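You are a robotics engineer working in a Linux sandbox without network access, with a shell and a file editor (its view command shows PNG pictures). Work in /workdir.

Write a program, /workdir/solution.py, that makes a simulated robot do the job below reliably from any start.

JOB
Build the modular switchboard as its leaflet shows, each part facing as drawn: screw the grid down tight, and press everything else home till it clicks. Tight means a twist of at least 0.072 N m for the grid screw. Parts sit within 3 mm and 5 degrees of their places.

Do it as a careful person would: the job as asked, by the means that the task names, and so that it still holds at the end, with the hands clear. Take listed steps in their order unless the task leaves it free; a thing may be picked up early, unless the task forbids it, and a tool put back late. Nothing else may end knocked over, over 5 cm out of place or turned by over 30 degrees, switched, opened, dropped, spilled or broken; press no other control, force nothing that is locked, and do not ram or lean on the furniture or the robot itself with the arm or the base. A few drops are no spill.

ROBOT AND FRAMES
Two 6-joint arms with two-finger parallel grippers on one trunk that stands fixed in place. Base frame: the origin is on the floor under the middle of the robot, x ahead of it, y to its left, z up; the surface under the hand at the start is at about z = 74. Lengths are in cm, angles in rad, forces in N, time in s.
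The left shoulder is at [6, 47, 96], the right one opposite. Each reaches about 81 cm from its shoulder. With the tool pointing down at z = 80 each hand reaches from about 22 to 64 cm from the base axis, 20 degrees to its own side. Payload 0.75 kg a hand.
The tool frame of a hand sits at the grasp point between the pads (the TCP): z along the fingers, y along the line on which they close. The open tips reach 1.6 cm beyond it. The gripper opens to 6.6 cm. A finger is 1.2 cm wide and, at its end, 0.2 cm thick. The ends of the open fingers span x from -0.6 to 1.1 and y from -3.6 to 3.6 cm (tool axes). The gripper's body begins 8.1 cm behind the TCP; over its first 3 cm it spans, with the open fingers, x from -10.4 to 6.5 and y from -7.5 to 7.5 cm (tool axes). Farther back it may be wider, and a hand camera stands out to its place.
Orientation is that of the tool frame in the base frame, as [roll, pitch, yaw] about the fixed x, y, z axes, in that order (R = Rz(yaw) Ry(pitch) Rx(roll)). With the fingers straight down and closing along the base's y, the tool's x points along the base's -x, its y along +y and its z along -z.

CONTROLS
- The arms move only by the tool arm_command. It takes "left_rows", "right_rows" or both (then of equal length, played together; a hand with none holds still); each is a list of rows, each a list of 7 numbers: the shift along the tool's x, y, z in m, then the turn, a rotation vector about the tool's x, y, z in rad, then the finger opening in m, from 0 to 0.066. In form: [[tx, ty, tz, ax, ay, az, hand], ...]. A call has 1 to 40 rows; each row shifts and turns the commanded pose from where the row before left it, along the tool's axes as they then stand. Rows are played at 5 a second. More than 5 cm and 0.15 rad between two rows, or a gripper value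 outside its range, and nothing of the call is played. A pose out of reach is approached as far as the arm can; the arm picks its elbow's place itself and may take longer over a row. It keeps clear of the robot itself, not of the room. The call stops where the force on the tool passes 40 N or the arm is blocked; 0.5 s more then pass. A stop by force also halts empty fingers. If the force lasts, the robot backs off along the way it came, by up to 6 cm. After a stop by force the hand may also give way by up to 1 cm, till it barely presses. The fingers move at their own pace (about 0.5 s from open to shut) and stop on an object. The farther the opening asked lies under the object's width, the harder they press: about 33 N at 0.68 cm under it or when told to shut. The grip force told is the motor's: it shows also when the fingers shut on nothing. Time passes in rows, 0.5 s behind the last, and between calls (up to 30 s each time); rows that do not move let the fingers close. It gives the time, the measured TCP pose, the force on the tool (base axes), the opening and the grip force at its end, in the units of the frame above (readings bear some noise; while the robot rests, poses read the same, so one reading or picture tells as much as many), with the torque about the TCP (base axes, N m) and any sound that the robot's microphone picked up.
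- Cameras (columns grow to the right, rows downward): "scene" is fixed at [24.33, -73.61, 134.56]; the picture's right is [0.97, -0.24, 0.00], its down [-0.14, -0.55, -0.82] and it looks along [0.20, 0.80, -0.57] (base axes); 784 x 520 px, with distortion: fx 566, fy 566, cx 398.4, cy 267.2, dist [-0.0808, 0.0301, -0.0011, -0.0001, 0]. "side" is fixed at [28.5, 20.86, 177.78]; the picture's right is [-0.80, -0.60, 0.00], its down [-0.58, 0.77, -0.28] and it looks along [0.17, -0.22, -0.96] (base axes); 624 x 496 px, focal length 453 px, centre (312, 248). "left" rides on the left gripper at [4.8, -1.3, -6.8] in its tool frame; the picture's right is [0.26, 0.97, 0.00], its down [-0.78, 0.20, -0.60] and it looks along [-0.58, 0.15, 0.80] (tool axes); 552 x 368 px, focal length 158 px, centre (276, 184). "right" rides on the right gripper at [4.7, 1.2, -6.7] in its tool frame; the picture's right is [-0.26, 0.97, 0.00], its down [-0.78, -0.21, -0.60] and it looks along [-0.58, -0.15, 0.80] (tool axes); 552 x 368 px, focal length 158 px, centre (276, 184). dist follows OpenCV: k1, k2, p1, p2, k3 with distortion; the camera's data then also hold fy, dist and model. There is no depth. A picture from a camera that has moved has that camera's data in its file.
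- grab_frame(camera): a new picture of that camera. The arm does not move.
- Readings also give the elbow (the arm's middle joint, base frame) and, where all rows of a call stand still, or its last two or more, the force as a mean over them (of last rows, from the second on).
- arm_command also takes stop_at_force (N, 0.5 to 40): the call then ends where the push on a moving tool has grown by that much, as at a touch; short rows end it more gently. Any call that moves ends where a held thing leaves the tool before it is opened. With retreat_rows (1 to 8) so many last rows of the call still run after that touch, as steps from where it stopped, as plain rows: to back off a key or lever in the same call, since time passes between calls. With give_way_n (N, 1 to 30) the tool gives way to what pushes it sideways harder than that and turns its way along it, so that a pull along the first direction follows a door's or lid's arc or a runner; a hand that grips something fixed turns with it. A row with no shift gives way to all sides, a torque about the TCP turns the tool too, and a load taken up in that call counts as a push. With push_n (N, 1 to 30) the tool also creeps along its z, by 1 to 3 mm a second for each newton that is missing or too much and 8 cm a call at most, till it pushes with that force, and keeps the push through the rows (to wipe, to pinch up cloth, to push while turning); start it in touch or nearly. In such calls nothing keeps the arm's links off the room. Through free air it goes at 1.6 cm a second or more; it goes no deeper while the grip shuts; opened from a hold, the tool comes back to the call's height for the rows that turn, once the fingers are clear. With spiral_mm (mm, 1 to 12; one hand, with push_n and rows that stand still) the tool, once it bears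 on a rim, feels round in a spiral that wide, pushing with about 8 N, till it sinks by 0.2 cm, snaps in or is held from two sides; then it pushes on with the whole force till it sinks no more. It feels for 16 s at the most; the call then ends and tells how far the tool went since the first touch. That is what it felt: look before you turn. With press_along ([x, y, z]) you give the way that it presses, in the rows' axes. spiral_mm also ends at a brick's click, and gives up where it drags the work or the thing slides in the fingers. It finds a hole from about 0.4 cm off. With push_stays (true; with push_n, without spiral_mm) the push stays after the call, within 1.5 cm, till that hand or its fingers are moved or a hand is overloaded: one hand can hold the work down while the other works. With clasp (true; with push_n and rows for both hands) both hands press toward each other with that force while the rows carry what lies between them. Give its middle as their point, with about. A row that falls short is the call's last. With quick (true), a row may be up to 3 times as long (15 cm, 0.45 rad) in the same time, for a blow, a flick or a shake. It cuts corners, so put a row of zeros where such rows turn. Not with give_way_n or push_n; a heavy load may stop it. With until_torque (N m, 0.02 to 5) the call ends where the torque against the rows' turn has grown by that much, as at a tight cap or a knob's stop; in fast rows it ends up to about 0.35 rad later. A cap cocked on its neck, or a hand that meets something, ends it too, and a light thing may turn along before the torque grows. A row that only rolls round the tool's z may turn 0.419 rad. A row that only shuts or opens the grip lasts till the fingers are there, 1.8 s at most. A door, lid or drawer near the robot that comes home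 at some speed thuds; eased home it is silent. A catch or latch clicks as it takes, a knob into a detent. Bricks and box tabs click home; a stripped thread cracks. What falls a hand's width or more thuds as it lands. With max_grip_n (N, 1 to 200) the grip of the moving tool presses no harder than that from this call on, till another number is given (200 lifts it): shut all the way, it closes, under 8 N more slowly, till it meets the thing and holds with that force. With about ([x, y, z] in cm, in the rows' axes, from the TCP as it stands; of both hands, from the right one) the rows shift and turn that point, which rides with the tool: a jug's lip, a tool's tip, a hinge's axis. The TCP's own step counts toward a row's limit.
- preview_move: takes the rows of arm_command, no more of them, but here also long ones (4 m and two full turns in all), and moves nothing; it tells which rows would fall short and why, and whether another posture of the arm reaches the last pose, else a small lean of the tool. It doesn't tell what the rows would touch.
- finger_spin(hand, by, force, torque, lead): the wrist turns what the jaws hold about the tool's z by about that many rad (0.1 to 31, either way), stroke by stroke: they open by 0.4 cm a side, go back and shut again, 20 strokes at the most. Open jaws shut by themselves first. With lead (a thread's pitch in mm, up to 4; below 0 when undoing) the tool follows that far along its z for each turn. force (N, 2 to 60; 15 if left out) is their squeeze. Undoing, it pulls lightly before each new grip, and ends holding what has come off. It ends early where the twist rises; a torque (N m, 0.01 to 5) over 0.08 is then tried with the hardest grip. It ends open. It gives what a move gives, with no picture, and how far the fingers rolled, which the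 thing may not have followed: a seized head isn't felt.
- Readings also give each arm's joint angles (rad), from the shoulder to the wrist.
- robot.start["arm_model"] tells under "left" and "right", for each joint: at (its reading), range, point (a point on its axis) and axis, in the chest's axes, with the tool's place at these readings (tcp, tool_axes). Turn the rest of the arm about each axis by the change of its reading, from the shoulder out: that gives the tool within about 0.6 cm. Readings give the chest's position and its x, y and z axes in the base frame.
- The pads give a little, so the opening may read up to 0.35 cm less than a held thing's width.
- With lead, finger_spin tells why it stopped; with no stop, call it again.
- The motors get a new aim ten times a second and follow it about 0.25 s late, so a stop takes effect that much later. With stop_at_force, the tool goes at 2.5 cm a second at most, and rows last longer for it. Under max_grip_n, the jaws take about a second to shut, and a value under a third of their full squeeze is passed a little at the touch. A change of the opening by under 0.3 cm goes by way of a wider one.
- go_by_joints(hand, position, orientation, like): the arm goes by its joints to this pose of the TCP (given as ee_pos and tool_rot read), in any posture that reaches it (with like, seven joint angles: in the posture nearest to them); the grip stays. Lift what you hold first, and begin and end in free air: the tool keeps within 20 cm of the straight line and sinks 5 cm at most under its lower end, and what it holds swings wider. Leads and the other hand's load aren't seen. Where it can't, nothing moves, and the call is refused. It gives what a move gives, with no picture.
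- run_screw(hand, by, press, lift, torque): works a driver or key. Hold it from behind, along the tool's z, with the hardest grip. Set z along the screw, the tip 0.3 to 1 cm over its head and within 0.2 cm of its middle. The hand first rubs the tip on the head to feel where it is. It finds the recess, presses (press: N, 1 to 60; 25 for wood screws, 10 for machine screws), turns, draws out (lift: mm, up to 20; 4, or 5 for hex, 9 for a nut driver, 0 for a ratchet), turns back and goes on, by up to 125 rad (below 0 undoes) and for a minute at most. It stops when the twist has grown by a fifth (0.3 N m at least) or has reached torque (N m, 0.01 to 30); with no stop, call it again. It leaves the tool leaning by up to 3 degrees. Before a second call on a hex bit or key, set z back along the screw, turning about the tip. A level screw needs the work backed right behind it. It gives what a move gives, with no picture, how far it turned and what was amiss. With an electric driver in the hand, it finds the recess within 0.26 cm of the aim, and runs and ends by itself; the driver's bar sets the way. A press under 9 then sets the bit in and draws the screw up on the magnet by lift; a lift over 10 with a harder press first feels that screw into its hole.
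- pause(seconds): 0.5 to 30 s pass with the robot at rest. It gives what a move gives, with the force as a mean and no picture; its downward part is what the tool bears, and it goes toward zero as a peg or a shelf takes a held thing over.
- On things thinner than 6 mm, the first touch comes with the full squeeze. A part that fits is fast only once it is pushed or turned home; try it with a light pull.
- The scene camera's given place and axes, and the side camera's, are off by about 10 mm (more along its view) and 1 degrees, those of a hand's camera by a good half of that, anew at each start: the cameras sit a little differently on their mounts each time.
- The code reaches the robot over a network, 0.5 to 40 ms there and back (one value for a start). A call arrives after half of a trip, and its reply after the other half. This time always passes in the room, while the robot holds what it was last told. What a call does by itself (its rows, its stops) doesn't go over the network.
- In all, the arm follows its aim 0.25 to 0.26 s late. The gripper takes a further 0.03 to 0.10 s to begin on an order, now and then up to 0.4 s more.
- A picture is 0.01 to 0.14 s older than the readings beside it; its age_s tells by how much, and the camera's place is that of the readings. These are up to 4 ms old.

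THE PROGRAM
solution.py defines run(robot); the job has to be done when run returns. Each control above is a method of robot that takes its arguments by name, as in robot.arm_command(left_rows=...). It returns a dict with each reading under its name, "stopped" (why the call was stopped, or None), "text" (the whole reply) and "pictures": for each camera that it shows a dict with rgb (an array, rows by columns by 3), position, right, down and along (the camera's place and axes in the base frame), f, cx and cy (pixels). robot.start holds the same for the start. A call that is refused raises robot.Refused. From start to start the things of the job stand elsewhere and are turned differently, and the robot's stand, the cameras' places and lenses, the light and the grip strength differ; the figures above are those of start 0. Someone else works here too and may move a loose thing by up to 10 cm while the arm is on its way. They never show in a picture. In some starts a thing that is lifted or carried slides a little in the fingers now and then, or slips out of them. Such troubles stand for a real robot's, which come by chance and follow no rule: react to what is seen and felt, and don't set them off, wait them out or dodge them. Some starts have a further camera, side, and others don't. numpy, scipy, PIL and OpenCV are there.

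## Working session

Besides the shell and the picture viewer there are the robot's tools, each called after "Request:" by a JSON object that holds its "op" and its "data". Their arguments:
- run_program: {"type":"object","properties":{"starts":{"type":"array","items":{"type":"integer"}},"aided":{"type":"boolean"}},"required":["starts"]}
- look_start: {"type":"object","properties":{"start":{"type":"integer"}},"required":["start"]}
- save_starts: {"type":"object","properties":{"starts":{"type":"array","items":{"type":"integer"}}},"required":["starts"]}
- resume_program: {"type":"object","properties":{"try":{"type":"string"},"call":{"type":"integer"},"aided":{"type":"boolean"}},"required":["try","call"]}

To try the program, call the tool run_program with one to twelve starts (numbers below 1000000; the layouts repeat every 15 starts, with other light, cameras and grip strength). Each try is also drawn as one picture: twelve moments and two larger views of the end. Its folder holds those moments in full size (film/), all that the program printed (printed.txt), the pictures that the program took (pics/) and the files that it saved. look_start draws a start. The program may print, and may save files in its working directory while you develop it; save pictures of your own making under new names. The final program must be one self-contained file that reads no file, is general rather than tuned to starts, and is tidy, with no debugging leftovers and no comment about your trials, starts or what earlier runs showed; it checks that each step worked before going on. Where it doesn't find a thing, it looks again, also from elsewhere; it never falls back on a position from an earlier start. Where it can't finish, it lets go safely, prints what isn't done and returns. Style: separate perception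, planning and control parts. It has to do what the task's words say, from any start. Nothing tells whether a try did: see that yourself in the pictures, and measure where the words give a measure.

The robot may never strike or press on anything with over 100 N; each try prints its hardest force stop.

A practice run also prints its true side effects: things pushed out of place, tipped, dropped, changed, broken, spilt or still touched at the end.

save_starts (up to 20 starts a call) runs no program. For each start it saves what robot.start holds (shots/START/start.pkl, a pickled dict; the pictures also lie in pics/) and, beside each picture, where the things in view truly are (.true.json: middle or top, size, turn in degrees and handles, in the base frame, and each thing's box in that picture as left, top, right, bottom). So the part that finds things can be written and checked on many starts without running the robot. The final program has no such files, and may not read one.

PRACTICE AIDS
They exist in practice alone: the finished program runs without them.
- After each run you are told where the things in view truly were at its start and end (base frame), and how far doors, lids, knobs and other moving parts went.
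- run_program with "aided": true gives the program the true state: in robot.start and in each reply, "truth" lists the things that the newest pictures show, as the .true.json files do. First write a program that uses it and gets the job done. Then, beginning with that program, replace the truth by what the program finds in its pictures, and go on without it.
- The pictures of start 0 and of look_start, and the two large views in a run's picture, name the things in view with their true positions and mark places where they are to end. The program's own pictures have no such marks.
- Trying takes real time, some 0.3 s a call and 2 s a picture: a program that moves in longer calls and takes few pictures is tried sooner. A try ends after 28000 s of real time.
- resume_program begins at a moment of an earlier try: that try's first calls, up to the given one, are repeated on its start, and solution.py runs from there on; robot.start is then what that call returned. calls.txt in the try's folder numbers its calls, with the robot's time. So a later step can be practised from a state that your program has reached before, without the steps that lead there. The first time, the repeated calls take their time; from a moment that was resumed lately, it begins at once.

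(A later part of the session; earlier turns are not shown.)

```bash
cd /workdir && wc -l src/*.py && cat src/a_geometry.py src/b_models.py
```

```text
   153 src/a_geometry.py
   347 src/b_models.py
   514 src/c_perception.py
   317 src/d_planning.py
   137 src/e_control.py
   619 src/f_job.py
  2087 total
"""Builds the modular switchboard of the leaflet with two arms and their hand cameras.

Lengths are in cm, angles in rad, poses are 4 x 4 matrices. The work frame has its origin under the
middle of the wall box, on the mat, with x away from the robot, y to its left and z up.

The file has five parts: geometry, models, perception, planning and control.
"""
import contextlib
import functools
import itertools
from dataclasses import dataclass, field, replace

import cv2
import numpy as np
from scipy.spatial.transform import Rotation

# ======================================================================================
# Geometry
# ======================================================================================

DEG = np.pi / 180
X, Y, Z = np.eye(3)


def shift(x=0.0, y=0.0, z=0.0):
    pose = np.eye(4)
    pose[:3, 3] = x, y, z
    return pose


def turn(rotation_vector):
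    pose = np.eye(4)
    pose[:3, :3] = cv2.Rodrigues(np.asarray(rotation_vector, float))[0]
    return pose


def inverse(pose):
    result = np.eye(4)
    result[:3, :3] = pose[:3, :3].T
    result[:3, 3] = -pose[:3, :3].T @ pose[:3, 3]
    return result


def apply(pose, points):
    return np.asarray(points, float) @ pose[:3, :3].T + pose[:3, 3]


def nudged(pose, step):
    """The pose shifted by step[:3] and turned about its own origin by step[3:], in outer axes."""
    result = turn(step[3:]) @ pose
    result[:3, 3] = pose[:3, 3] + step[:3]
    return result


def difference(pose, reference):
    """The step that nudges the reference into the pose."""
    rotation = Rotation.from_matrix(pose[:3, :3] @ reference[:3, :3].T)
    return np.r_[pose[:3, 3] - reference[:3, 3], rotation.as_rotvec()]


def lever(offset):
    """Turns a small step of a body at one point into its step at a point that lies offset from it."""
    result = np.eye(6)
    result[:3, 3:] = np.cross(offset, np.eye(3))
    return result


def spread(*deviations):
    return np.diag(np.square(deviations))


def length(vectors):
    return np.linalg.norm(vectors, axis=-1)


def unit(vectors):
    return vectors / np.maximum(length(vectors), 1e-9)[..., None]


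def yaw_of(pose):
    return np.arctan2(pose[1, 0], pose[0, 0])


def tilt_of(pose):
    return np.arccos(np.clip(pose[2, 2], -1, 1))


def lattice(*axes):
    return np.stack(np.meshgrid(*axes, indexing="ij"), -1).reshape(-1, len(axes)).astype(float)


FINGERS_DOWN = turn(np.pi * Y)


class Linkage:
    """Kinematics of one arm as its motors read it: waist, shoulder, elbow and three wrist joints."""

    def __init__(self, start, side):
        model = start["arm_model"][side]
        points = np.array(model["point"])
        self.sense = np.sign(model["axis"][0][2])
        self.shoulder = points[1] + start["chest position"]
        upper = points[3] - points[1]
        self.upper = length(upper)
        self.crank = np.arctan2(length(upper[:2]), upper[2]) - model["at"][1]
        self.fore = length(points[5] - points[3])
        self.hand = length(model["tcp"] - points[5])
        self.low, self.high = np.delete(model["range"], 2, axis=0).T
        self.span = self.upper + self.fore

    def motion(self, q):
        """The tool's pose, and its step for a unit turn of each joint."""
        s = self.sense
        chain = ((s * Z, q[0], 0), (Y, q[1] + self.crank, self.upper), (Y, q[2] - self.crank, self.fore),
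                 (s * Z, q[3], 0), (Y, q[4], 0), (s * Z, q[5], self.hand))
        pose, axes, points = shift(*self.shoulder), [], []
        for axis, angle, link in chain:
            axes.append(pose[:3, :3] @ axis)
            points.append(pose[:3, 3])
            pose = pose @ turn(angle * axis) @ shift(z=link)
        return pose, np.hstack([np.cross(axes, pose[:3, 3] - points), axes]).T

    def pose(self, q):
        return self.motion(q)[0]

    def wrist(self, poses):
        """The wrist's middle as seen from the shoulder."""
        return poses[..., :3, 3] - poses[..., :3, 2] * self.hand - self.shoulder

    def joints(self, poses):
        """Joint angles for one pose or an array of poses, elbow up."""
        wrist = self.wrist(poses)
        heading = np.arctan2(wrist[..., 1], wrist[..., 0])
        cosine = (length(wrist) ** 2 - self.upper ** 2 - self.fore ** 2) / (2 * self.upper * self.fore)
        bend = np.arccos(np.clip(cosine, -1, 1))
        lean = (np.arctan2(length(wrist[..., :2]), wrist[..., 2])
                - np.arctan2(self.fore * np.sin(bend), self.upper + self.fore * np.cos(bend)))
        slope = lean + bend
        along = np.stack([np.cos(heading) * np.sin(slope), np.sin(heading) * np.sin(slope), np.cos(slope)], -1)
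        across = np.stack([-np.sin(heading), np.cos(heading), 0 * heading], -1)
        m = np.stack([np.cross(across, along), across, along], -2) @ poses[..., :3, :3]
        s = self.sense
        return np.stack([s * heading, lean - self.crank, bend + self.crank,
                         s * np.arctan2(m[..., 1, 2], m[..., 0, 2]), np.arccos(np.clip(m[..., 2, 2], -1, 1)),
                         s * np.arctan2(m[..., 2, 1], -m[..., 2, 0])], -1)

    def weight_levers(self, q):
        """How strongly the arm's weight turns each joint, in rough units."""
        upper, fore, roll, pitch = q[..., 1] + self.crank, q[..., 1] + q[..., 2], q[..., 3], q[..., 4]
        hand = np.sin(fore) * np.cos(pitch) + np.cos(fore) * np.sin(pitch) * np.cos(roll)
        elbow = np.sin(fore) + 0.2 * hand
        return np.stack([0 * fore, 1.3 * np.sin(upper) + elbow, elbow, -np.sin(fore) * np.sin(pitch) * np.sin(roll),
                         np.cos(fore) * np.sin(pitch) + np.sin(fore) * np.cos(pitch) * np.cos(roll), 0 * fore], -1)
# ======================================================================================
# Models: the shapes of the kit, the bench and the hand, and what the leaflet asks for
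# ======================================================================================


class Shape:
    """A rigid body: the edges that show in a picture, and the blocks and upright drums that fill it."""

    def __init__(self, edges=(), solids=()):
        self.edges = np.array(edges, float).reshape(-1, 2, 3)
        self.solids = np.array(solids, float).reshape(-1, 7)
        self.centres, self.halves, self.round = self.solids[:, :3], self.solids[:, 3:6], self.solids[:, 6] > 0
        self.radius = length(abs(self.centres) + self.halves).max(initial=0)
        self.low = (self.centres - self.halves).min(0, initial=np.inf)
        self.high = (self.centres + self.halves).max(0, initial=-np.inf)

    def distance(self, points):
        """From each point to the body; below zero inside it."""
        offsets = points[..., None, :] - self.centres
        gaps = abs(offsets) - self.halves
        gaps[..., self.round, 0] = length(offsets[..., self.round, :2]) - self.halves[self.round, 0]
        gaps[..., self.round, 1] = -np.inf
        return (length(np.maximum(gaps, 0)) + np.minimum(gaps.max(-1), 0)).min(-1, initial=np.inf)

    def hides(self, eye, points, margin=-0.03):
        """Whether the body, grown by the margin, stands between the eye and each point."""
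        start, halves = eye - self.centres, np.maximum(self.halves + margin, 0.005)
        rays = (points - eye)[:, None] + 1e-9
        enter = (-np.sign(rays) * halves - start) / rays
        leave = (np.sign(rays) * halves - start) / rays
        if self.round.any():
            flat, origin = rays[..., :2], start[self.round, :2]
            nearest = -(flat * origin).sum(-1) / (flat ** 2).sum(-1)
            inside = halves[self.round, 0] ** 2 - ((origin + nearest[..., None] * flat) ** 2).sum(-1)
            chord = np.sign(inside) * np.sqrt(abs(inside)) / length(flat)
            enter[:, self.round, 0], leave[:, self.round, 0] = nearest - chord, nearest + chord
        enter, leave = enter.max(-1), leave.min(-1)
        return ((enter < leave) & (enter < 0.999) & (leave > 0)).any(-1)

    def grown(self, margin):
        return Shape(solids=self.solids + margin * np.array([0, 0, 0, 1, 1, 1, 0]))

    def corners(self):
        return lattice(*zip(self.low, self.high))

    def surface(self):
        """Points on the block that bounds the body."""
        return lattice(*(np.linspace(a, b, int((b - a) / 2) + 2) for a, b in zip(self.low, self.high)))

    def outline(self, eye):
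        """The edges, with the sides of the drums as they are seen from the eye."""
        centres, halves = self.centres[self.round], self.halves[self.round]
        towards = (eye - centres) * [1, 1, 0]
        sine = np.minimum(halves[:, :1] / np.maximum(length(towards), 1e-6)[:, None], 1)
        lines = [self.edges]
        for side in (-1, 1):
            normal = unit(towards) * sine + side * np.cross(Z, unit(towards)) * np.sqrt(1 - sine ** 2)
            middle = centres + halves[:, :1] * normal
            lines.append(np.stack([middle - halves * Z, middle + halves * Z], 1))
        return np.concatenate(lines)


def loop(corners):
    return list(zip(corners, np.roll(corners, -1, axis=0)))


def rectangle(half_x, half_y, z, x=0.0, y=0.0):
    return loop([(x + i * half_x, y + j * half_y, z) for i, j in ((-1, -1), (1, -1), (1, 1), (-1, 1))])


def circle(radius, z, x=0.0, y=0.0):
    angles = np.linspace(0, 2 * np.pi, 12 if radius < 0.8 else 24, endpoint=False)
    radius /= np.cos(angles[1] / 2)
    return loop([(x + radius * np.cos(a), y + radius * np.sin(a), z) for a in angles])


def frame(half_x, half_y, foot, top):
    """All twelve edges of a block."""
    posts = [((x, y, foot), (x, y, top)) for x in (-half_x, half_x) for y in (-half_y, half_y)]
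    return rectangle(half_x, half_y, foot) + rectangle(half_x, half_y, top) + posts


def block(half_x, half_y, foot, top, x=0.0, y=0.0):
    return [(x, y, (foot + top) / 2, half_x, half_y, (top - foot) / 2, 0)]


def drum(radius, foot, top, x=0.0, y=0.0):
    return [(x, y, (foot + top) / 2, radius, radius, (top - foot) / 2, 1)]


def span(xs, ys, zs):
    return block(np.ptp(xs) / 2, np.ptp(ys) / 2, *zs, np.mean(xs), np.mean(ys))


def both(make):
    return make(-1) + make(1)


@dataclass(eq=False)
class Thing:
    shape: Shape
    pose: np.ndarray = field(default_factory=shift)

    def distance(self, points):
        return self.shape.distance(apply(inverse(self.pose), points))

    def hides(self, eye, points, margin=-0.03):
        back = inverse(self.pose)
        return self.shape.hides(apply(back, eye), apply(back, points), margin)


MAT_HEIGHT = 75.2
MAT_X, MAT_Y = (-12.0, 20.18), (-40.56, 39.55)
TABLE_Z, TABLE_FRONT = -1.2, -15.18
BOX_X, BOX_Y, BOX_TOP = 8.0, 11.25, 5.0
INNER_X, INNER_Y, FLOOR = 7.13, 10.38, 0.66
LEDGE_Y, LEDGE_TOP = 7.64, 4.1
BAR_X, PEG_Y, SCREW_Y, ROW_X, PITCH = 3.0, 2.8, 9.0, 3.35, 2.25

BOX = Shape(
    rectangle(BOX_X, BOX_Y, BOX_TOP) + rectangle(INNER_X, INNER_Y, BOX_TOP) + rectangle(INNER_X, LEDGE_Y, FLOOR)
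    + rectangle(INNER_X, LEDGE_Y, LEDGE_TOP)[::2] + both(lambda s: rectangle(0.6, 2.0, FLOOR, s * BAR_X)),
    block(BOX_X, BOX_Y, 0, FLOOR)
    + both(lambda s: span((s * INNER_X, s * BOX_X), (-BOX_Y, BOX_Y), (0, BOX_TOP))
           + span((-BOX_X, BOX_X), (s * INNER_Y, s * BOX_Y), (0, BOX_TOP))
           + span((-INNER_X, INNER_X), (s * LEDGE_Y, s * INNER_Y), (0, LEDGE_TOP))))

BENCH = Shape(
    [((MAT_X[0], MAT_Y[0], 0), (MAT_X[0], MAT_Y[1], 0)), ((MAT_X[1], MAT_Y[0], 0), (MAT_X[1], -10, 0)),
     ((TABLE_FRONT, -60, TABLE_Z), (TABLE_FRONT, 40, TABLE_Z))] + [((MAT_X[0], y, 0), (17, y, 0)) for y in MAT_Y],
    span(MAT_X, MAT_Y, (TABLE_Z, 0)) + span((TABLE_FRONT, 28), (-90, 43), (-5, TABLE_Z)))

RACK_TOP, HOLDER_FLOOR = 2.2, 0.5
CHOCKS = both(lambda s: block(0.65, 4.6, 0, 0.9, 8.65 * s) + block(4.1, 0.65, 0, 0.9, 0, 11.9 * s))
RACK_PLACES = [(-4, 27, RACK_TOP), (11.6, 27, RACK_TOP)]
RACKS = both(lambda s: sum((block(5.8, 1.0, 0, z, x, y + 8.5 * s) for x, y, z in RACK_PLACES), []))
DRIVER = (block(1.7, 3.9, 0, 3.2, 15.3, 6.7) + block(1.3, 1.3, 0, 2.8, 15.3, 1.5) + block(0.35, 5, 0, 1.9, 15.3, -4.7)
          + sum((block(0.3, 0.55, 0, 1.4, x, y) for x in (13.5, 17.1) for y in (-6.6, 7.7)), []))
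HOLDER = block(1.0, 3.0, 0, HOLDER_FLOOR, 15.7, -30.4) + both(lambda s: block(0.3, 3.0, 0, 1.3, 15.7 + 0.7 * s, -30.4))
FITTINGS = Shape(solids=CHOCKS + RACKS + DRIVER + HOLDER)

ROOM = Shape(solids=span((MAT_X[1], 22), (-90, 43), (0, 2)) + span((21, 28), (-90, 43), (0, 4.5))
             + span((27, 35), (-120, 90), (0, 90)) + span((-12, 20), (-62, -42.6), (TABLE_Z, 1.3))
             + span((-12, 20), (-100, -62), (0, 8)) + span((20, 28), (-100, -55), (0, 36))
             + sum((span((20.9 + 0.6 * step, 28), (-21, 21), (4, 9 + 5 * step)) for step in range(6)), []))
CLUTTER = Shape(solids=span((TABLE_FRONT, MAT_X[1]), (-42, 42), (0, 4.5)))  # where any loose part may stand
STAND = Shape(solids=span((-30, 18.5), (-62, 62), (60, 83.5)))

WIDEST = 6.6
FINGERTIP = np.array([0.34, 0.0, 1.63])
PAD = FINGERTIP - 0.5 * Z
FINGER_SECTIONS = np.array([  # z, x from, x to, y from and y to beyond the half opening; tool axes
    [1.63, -0.14, 0.82, 0.0, 0.18], [-2.0, -1.44, 1.55, 0.36, 1.77], [-2.8, -1.72, 1.72, 0.44, 2.5],
    [-3.5, -2.0, 1.9, 0.5, 3.0], [-4.5, -2.33, 2.06, 0.6, 3.1], [-6.0, -2.4, 2.1, 0.7, 3.0],
    [-8.1, -2.4, 2.1, 0.7, 3.0]])


def finger_corners(opening):
    """Corners by finger and cross-section, in tool axes."""
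    return np.array([[[(x, side * (opening / 2 + y), z) for x in (x0, x1) for y in (y0, y1)]
                      for z, x0, x1, y0, y1 in FINGER_SECTIONS] for side in (-1, 1)])


def finger_edges(opening, eye):
    """The straight edges that outline the fingers for a camera at the eye, in tool axes."""
    edges = []
    for side, corners in zip((-1, 1), finger_corners(opening)):
        edges.append((corners[0, 3], corners[1, 3]))
        if opening / 2 - side * eye[1] > 0.9:
            edges += [(corners[0, 0], corners[4, 0]), (corners[0, 0], corners[0, 2])]
    return edges


def hand_points(opening, mount):
    """Points on the hand's surface in tool axes, and the room that each should have to spare."""
    heights = np.array([1.63, 1.2, 0.7, 0.1, -0.6, -1.3, -2.0, -2.8, -3.5, -4.5, -6.0])
    sections = np.array([np.interp(-heights, -FINGER_SECTIONS[:, 0], column) for column in FINGER_SECTIONS.T]).T
    points = [lattice(np.linspace(x0, x1, 3), side * (opening / 2 + np.array([y0, y1])), [z])
              for z, x0, x1, y0, y1 in sections for side in (-1, 1)]
    points += [lattice([-2.7, 0, 3], np.linspace(-1, 1, 7) * max(5.3, opening / 2 + 4.2), [-8.1, -11]),
               lattice([-3.5, 3.5], [-3.5, 3.5], [-15, -19, -23]),
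               lattice([-10.4, -8, -6], [-2.3, 0, 2.3], [-9.5, -13.5]),
               mount[:3, 3] + lattice([-0.6, 0.6, 1.8], [-1.2, 0, 1.2], [0.5, -2])]
    points = np.concatenate(points)
    return points, np.interp(-points[:, 2], [-1, 4.5, 8], [0, 0.08, 0.7])


# Colours of level faces, as logarithms against the mat (lightness, red over blue, green over both), and their leeway.
WHITE = (0.95, 0.48, 0.00, 0.18, 0.09, 0.04)
CREAM = (0.83, 0.70, 0.05, 0.20, 0.10, 0.04)
SLATE = (0.79, 0.37, 0.00, 0.25, 0.10, 0.04)
STEEL = (0.50, 0.48, 0.00, 0.55, 0.14, 0.04)
GREY = (0.47, 0.45, 0.00, 0.27, 0.09, 0.04)
BLACK = (-0.35, 0.40, 0.00, 0.40, 0.20, 0.06)
CRIMSON = (0.05, 1.50, -0.44, 0.50, 0.60, 0.20)
ORANGE = (0.15, 2.10, 0.25, 0.40, 0.70, 0.25)
YELLOW = (0.74, 1.60, 0.47, 0.30, 0.45, 0.20)
GREEN = (-0.10, 0.44, 0.50, 0.30, 0.20, 0.18)
BLUE = (0.08, -0.30, -0.09, 0.35, 0.25, 0.05)


def patches(colour, points, normal=Z):
    return [(*point, *normal, *colour) for point in points]


def coat(colour, half_x, half_y, z):
    """Patches on the four upright faces of a block."""
    return both(lambda s: patches(colour, [(s * half_x, 0.7 * half_y, z)], s * X)
                + patches(colour, [(0, s * half_y, z)], s * Y))


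@dataclass(eq=False)
class Kind:
    """A kind of part. Its frame lies in the middle of its foot and is the work frame's way round when built in."""
    name: str
    shape: Shape
    patches: list  # spots whose colours tell it from other kinds: point, normal, colour
    grips: list  # the point between the pads, the heading of the line on which they close, the width there
    outlines: int  # in how many turns about its z it has the same outline
    symmetry: int  # in how many of them it is the same altogether

    @property
    def plate(self):
        return self.shape.radius > 8

    def turns(self, count):
        return [turn(2 * np.pi * i / count * Z) for i in range(count)]


class Part(Thing):
    def __init__(self, kind, pose):
        super().__init__(kind.shape, pose)
        self.kind = kind
        self.evidence = 0.0  # the log odds that it faces this way and not the other, where only a small sign tells
        self.inspected = False


CAP_FOOT, CAP_TOP, ROUND = 2.3, 3.5, 12


def module(name, slots, colour, marks, edges=(), solids=(), symmetry=1):
    cap, body = slots * PITCH / 2 - 0.015, slots * PITCH / 2 - 0.215
    shape = Shape([*frame(1.92, body, 0, CAP_FOOT), *frame(2.25, cap, CAP_FOOT, CAP_TOP), *edges],
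                  [*block(1.92, body, 0, CAP_FOOT), *block(2.25, cap, CAP_FOOT, CAP_TOP), *solids])
    spots = marks + coat(colour, 2.25, cap, 2.9) + coat(BLACK, 1.92, body, 0.8) + patches(BLACK, [(0, 0, 0)], -Z)
    return Kind(name, shape, spots, [((0, 0, 3.0), 0, 4.5), ((0, 0, 3.0), 90 * DEG, 2 * cap)], 2 * slots, symmetry)


def switch(name, colour):
    plate = block(1.92, 0.9, CAP_TOP, 3.63) + block(0.6, 0.9, CAP_TOP, 3.75, 1.3) + block(0.3, 0.9, CAP_TOP, 3.83, 1.6)
    marks = patches(WHITE, [(-0.9, 0, 3.63)]) + patches(colour, [(0.3, 0, 3.65), (1.1, 0, 3.75)])
    return module(name, 1, colour, marks, solids=plate)


def bar(name, colour):
    shape = Shape(frame(0.9, 3.5, 0, 1) + frame(0.39, 2.07, 1, 1.35) + both(lambda s: circle(0.27, 1, 0, s * PEG_Y)),
                  block(0.9, 3.5, 0, 1) + block(0.39, 2.07, 1, 1.35))
    spots = (patches(colour, lattice([-0.6, 0.6], [-2.45, 2.45], [1])) + coat(colour, 0.9, 3.5, 0.5)
             + patches(colour, [(0, -1.5, 0), (0, 1.5, 0)], -Z))
    return Kind(name, shape, spots, [((0, y, 0.8), 0, 1.8) for y in (0, -2.2, 2.2)], 2, 2)


def all_round(height, width):
    return [((0, 0, height), heading * DEG, width) for heading in range(0, 180, 30)]


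def ring(radius, z, angles=(0, 90, 180, 270)):
    return [(radius * np.cos(angle * DEG), radius * np.sin(angle * DEG), z) for angle in angles]


FAN_DOTS = ring(1.76, CAP_TOP, (-120, -60, 0))
SOCKET_HOLES = [(1.16, 0, CAP_TOP), (-0.75, 0.96, CAP_TOP), (-0.75, -0.96, CAP_TOP)]
ROCKER = switch("white rocker switch", WHITE)
RED, BELL = switch("red power switch", CRIMSON), switch("grey bell push", GREY)
BLANK = module("cream blank", 1, CREAM, patches(CREAM, lattice([-1.2, 0, 1.2], [0], [CAP_TOP])), symmetry=2)
AMBER = module("amber indicator", 1, WHITE,
               patches(ORANGE, ring(0.6, 3.6, (0, 180))) + patches(WHITE, ring(1.8, CAP_TOP, (0, 180))), symmetry=2)
FAN = module("fan regulator", 2, WHITE, patches(BLUE, FAN_DOTS[:2]) + patches(WHITE, SOCKET_HOLES),
             sum((circle(r, z, x, y) for r, (x, y, z) in zip((0.26, 0.22, 0.18), FAN_DOTS)), []), drum(0.3, CAP_TOP, 4.5))
SOCKET = module("socket", 2, WHITE, patches(BLACK, SOCKET_HOLES) + patches(WHITE, ring(1.2, CAP_TOP, (60, -60))),
                sum((circle(r, z, x, y) for r, (x, y, z) in zip((0.39, 0.31, 0.31), SOCKET_HOLES)), []))
BLUE_BAR, GREEN_BAR = bar("blue neutral bar", BLUE), bar("green earth bar", GREEN)
SCREW = Kind("grid screw",
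             Shape(circle(0.43, 1.8) + circle(0.23, 1.8) + circle(0.18, 0), drum(0.43, 1.4, 1.8) + drum(0.18, 0, 1.4)),
             patches(STEEL, ring(0.3, 1.8)) + coat(STEEL, 0.14, 0.18, 0.7), all_round(1.7, 0.9), ROUND, ROUND)
KNOB = Kind("regulator knob", Shape(circle(1.35, 0) + circle(1.33, 1.35) + circle(0.94, 1.48), drum(1.35, 0, 1.35)),
            patches(STEEL, ring(0.5, 1.48)) + patches(BLACK, ring(1.17, 1.35)) + patches(BLACK, ring(0.8, 0), -Z),
            all_round(0.95, 2.7), ROUND, ROUND)
ROWS = {ROW_X: [AMBER, ROCKER, ROCKER, ROCKER, FAN], -ROW_X: [RED, SOCKET, BLANK, ROCKER, BELL]}
MODULES = sum(ROWS.values(), [])


def slots():
    """Each module's kind, the middle of its slot in the grid and half the slot's width."""
    for x, kinds in ROWS.items():
        y = 3 * PITCH
        for kind in kinds:
            half = round(2 * kind.shape.high[1] / PITCH) * PITCH / 2
            yield kind, x, y - half, half - 0.135
            y -= 2 * half


GRID = Kind("module grid", Shape(
    rectangle(7.01, 10.28, 0.5) + both(lambda s: circle(0.24, 0.5, 0, s * SCREW_Y))
    + sum((rectangle(2.0, half, 0.5, x, y) for _, x, y, half in slots()), []),
    block(1.35, 10.26, 0, 0.5) + both(lambda s: span((s * 5.35, s * 7), (-10.26, 10.26), (0, 0.5))
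                                      + span((-7, 7), (s * 6.615, s * 10.26), (0, 0.5)))
    + sum((block(2.1, 0.135, 0, 0.5, x, y + half + 0.135) for _, x, y, half in slots() if y < 5), [])),
    patches(SLATE, lattice([-4, 4], [-8.5, 8.5], [0.5])) + patches(YELLOW, [(0, 0, 0.5)]),
    [((0, PITCH / 2, 0.1), 0, 2.7), ((0, -PITCH / 2, 0.1), 0, 2.7)], 2, 1)
COVER = Kind("cover plate", Shape(
    frame(8.2, 11.6, 0, 0.7) + both(lambda s: rectangle(2.31, 6.81, 0.7, s * ROW_X)),
    block(1.04, 11.6, 0, 0.7) + both(lambda s: span((s * 5.66, s * 8.2), (-11.6, 11.6), (0, 0.7))
                                     + span((-8.2, 8.2), (s * 6.81, s * 11.6), (0, 0.7)))),
    patches(WHITE, lattice([-7, 0, 7], [-9, 0, 9], [0.7])), [((0, 0, 0.8), 0, 2.08)], 2, 2)


@dataclass(eq=False)
class Seat:
    """The place of one part in the switchboard."""
    kind: Kind
    pose: np.ndarray
    entry: float  # how high over its seat the part meets the rim that guides it
    release: float  # how high over its seat the fingers may let it go
    force: float  # what it takes to make it click, in N; zero where nothing clicks
    part: Part = None
    done: bool = False


GRID_TOP, MODULE_FOOT, SCREW_FOOT = 4.6, 2.4, 3.2
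FACE = MODULE_FOOT + CAP_TOP
FULL_ROWS = Shape(  # all ten modules together, without the hairlines between like colours
    both(lambda s: rectangle(2.25, 6.735, FACE, s * ROW_X))
    + [((-ROW_X - 2.25, i * PITCH, FACE), (-ROW_X + 2.25, i * PITCH, FACE)) for i in (-2, -1, 0, 2)]
    + sum((circle(0.26 - 0.04 * i, FACE, ROW_X + x, y - 2 * PITCH) for i, (x, y, _) in enumerate(FAN_DOTS)), []),
    both(lambda s: block(2.25, 6.735, GRID_TOP, FACE, s * ROW_X)))


def leaflet():
    """The seats in the order of the leaflet's steps."""
    return [Seat(BLUE_BAR, shift(BAR_X, 0, FLOOR), 0.8, 0.1, 10),
            Seat(GREEN_BAR, shift(-BAR_X, 0, FLOOR), 0.8, 0.1, 10),
            Seat(GRID, shift(z=LEDGE_TOP), BOX_TOP - LEDGE_TOP, 0, 0),
            *(Seat(SCREW, shift(0, y, SCREW_FOOT), GRID_TOP - SCREW_FOOT, 0.45, 0) for y in (-SCREW_Y, SCREW_Y)),
            *(Seat(kind, shift(x, y, MODULE_FOOT), GRID_TOP - MODULE_FOOT, 0.15, 7) for kind, x, y, _ in slots()),
            Seat(COVER, shift(z=BOX_TOP), FACE - BOX_TOP, 0.62, 10),
            Seat(KNOB, shift(ROW_X, -2 * PITCH, FACE), 1.0, 0.2, 7)]
```

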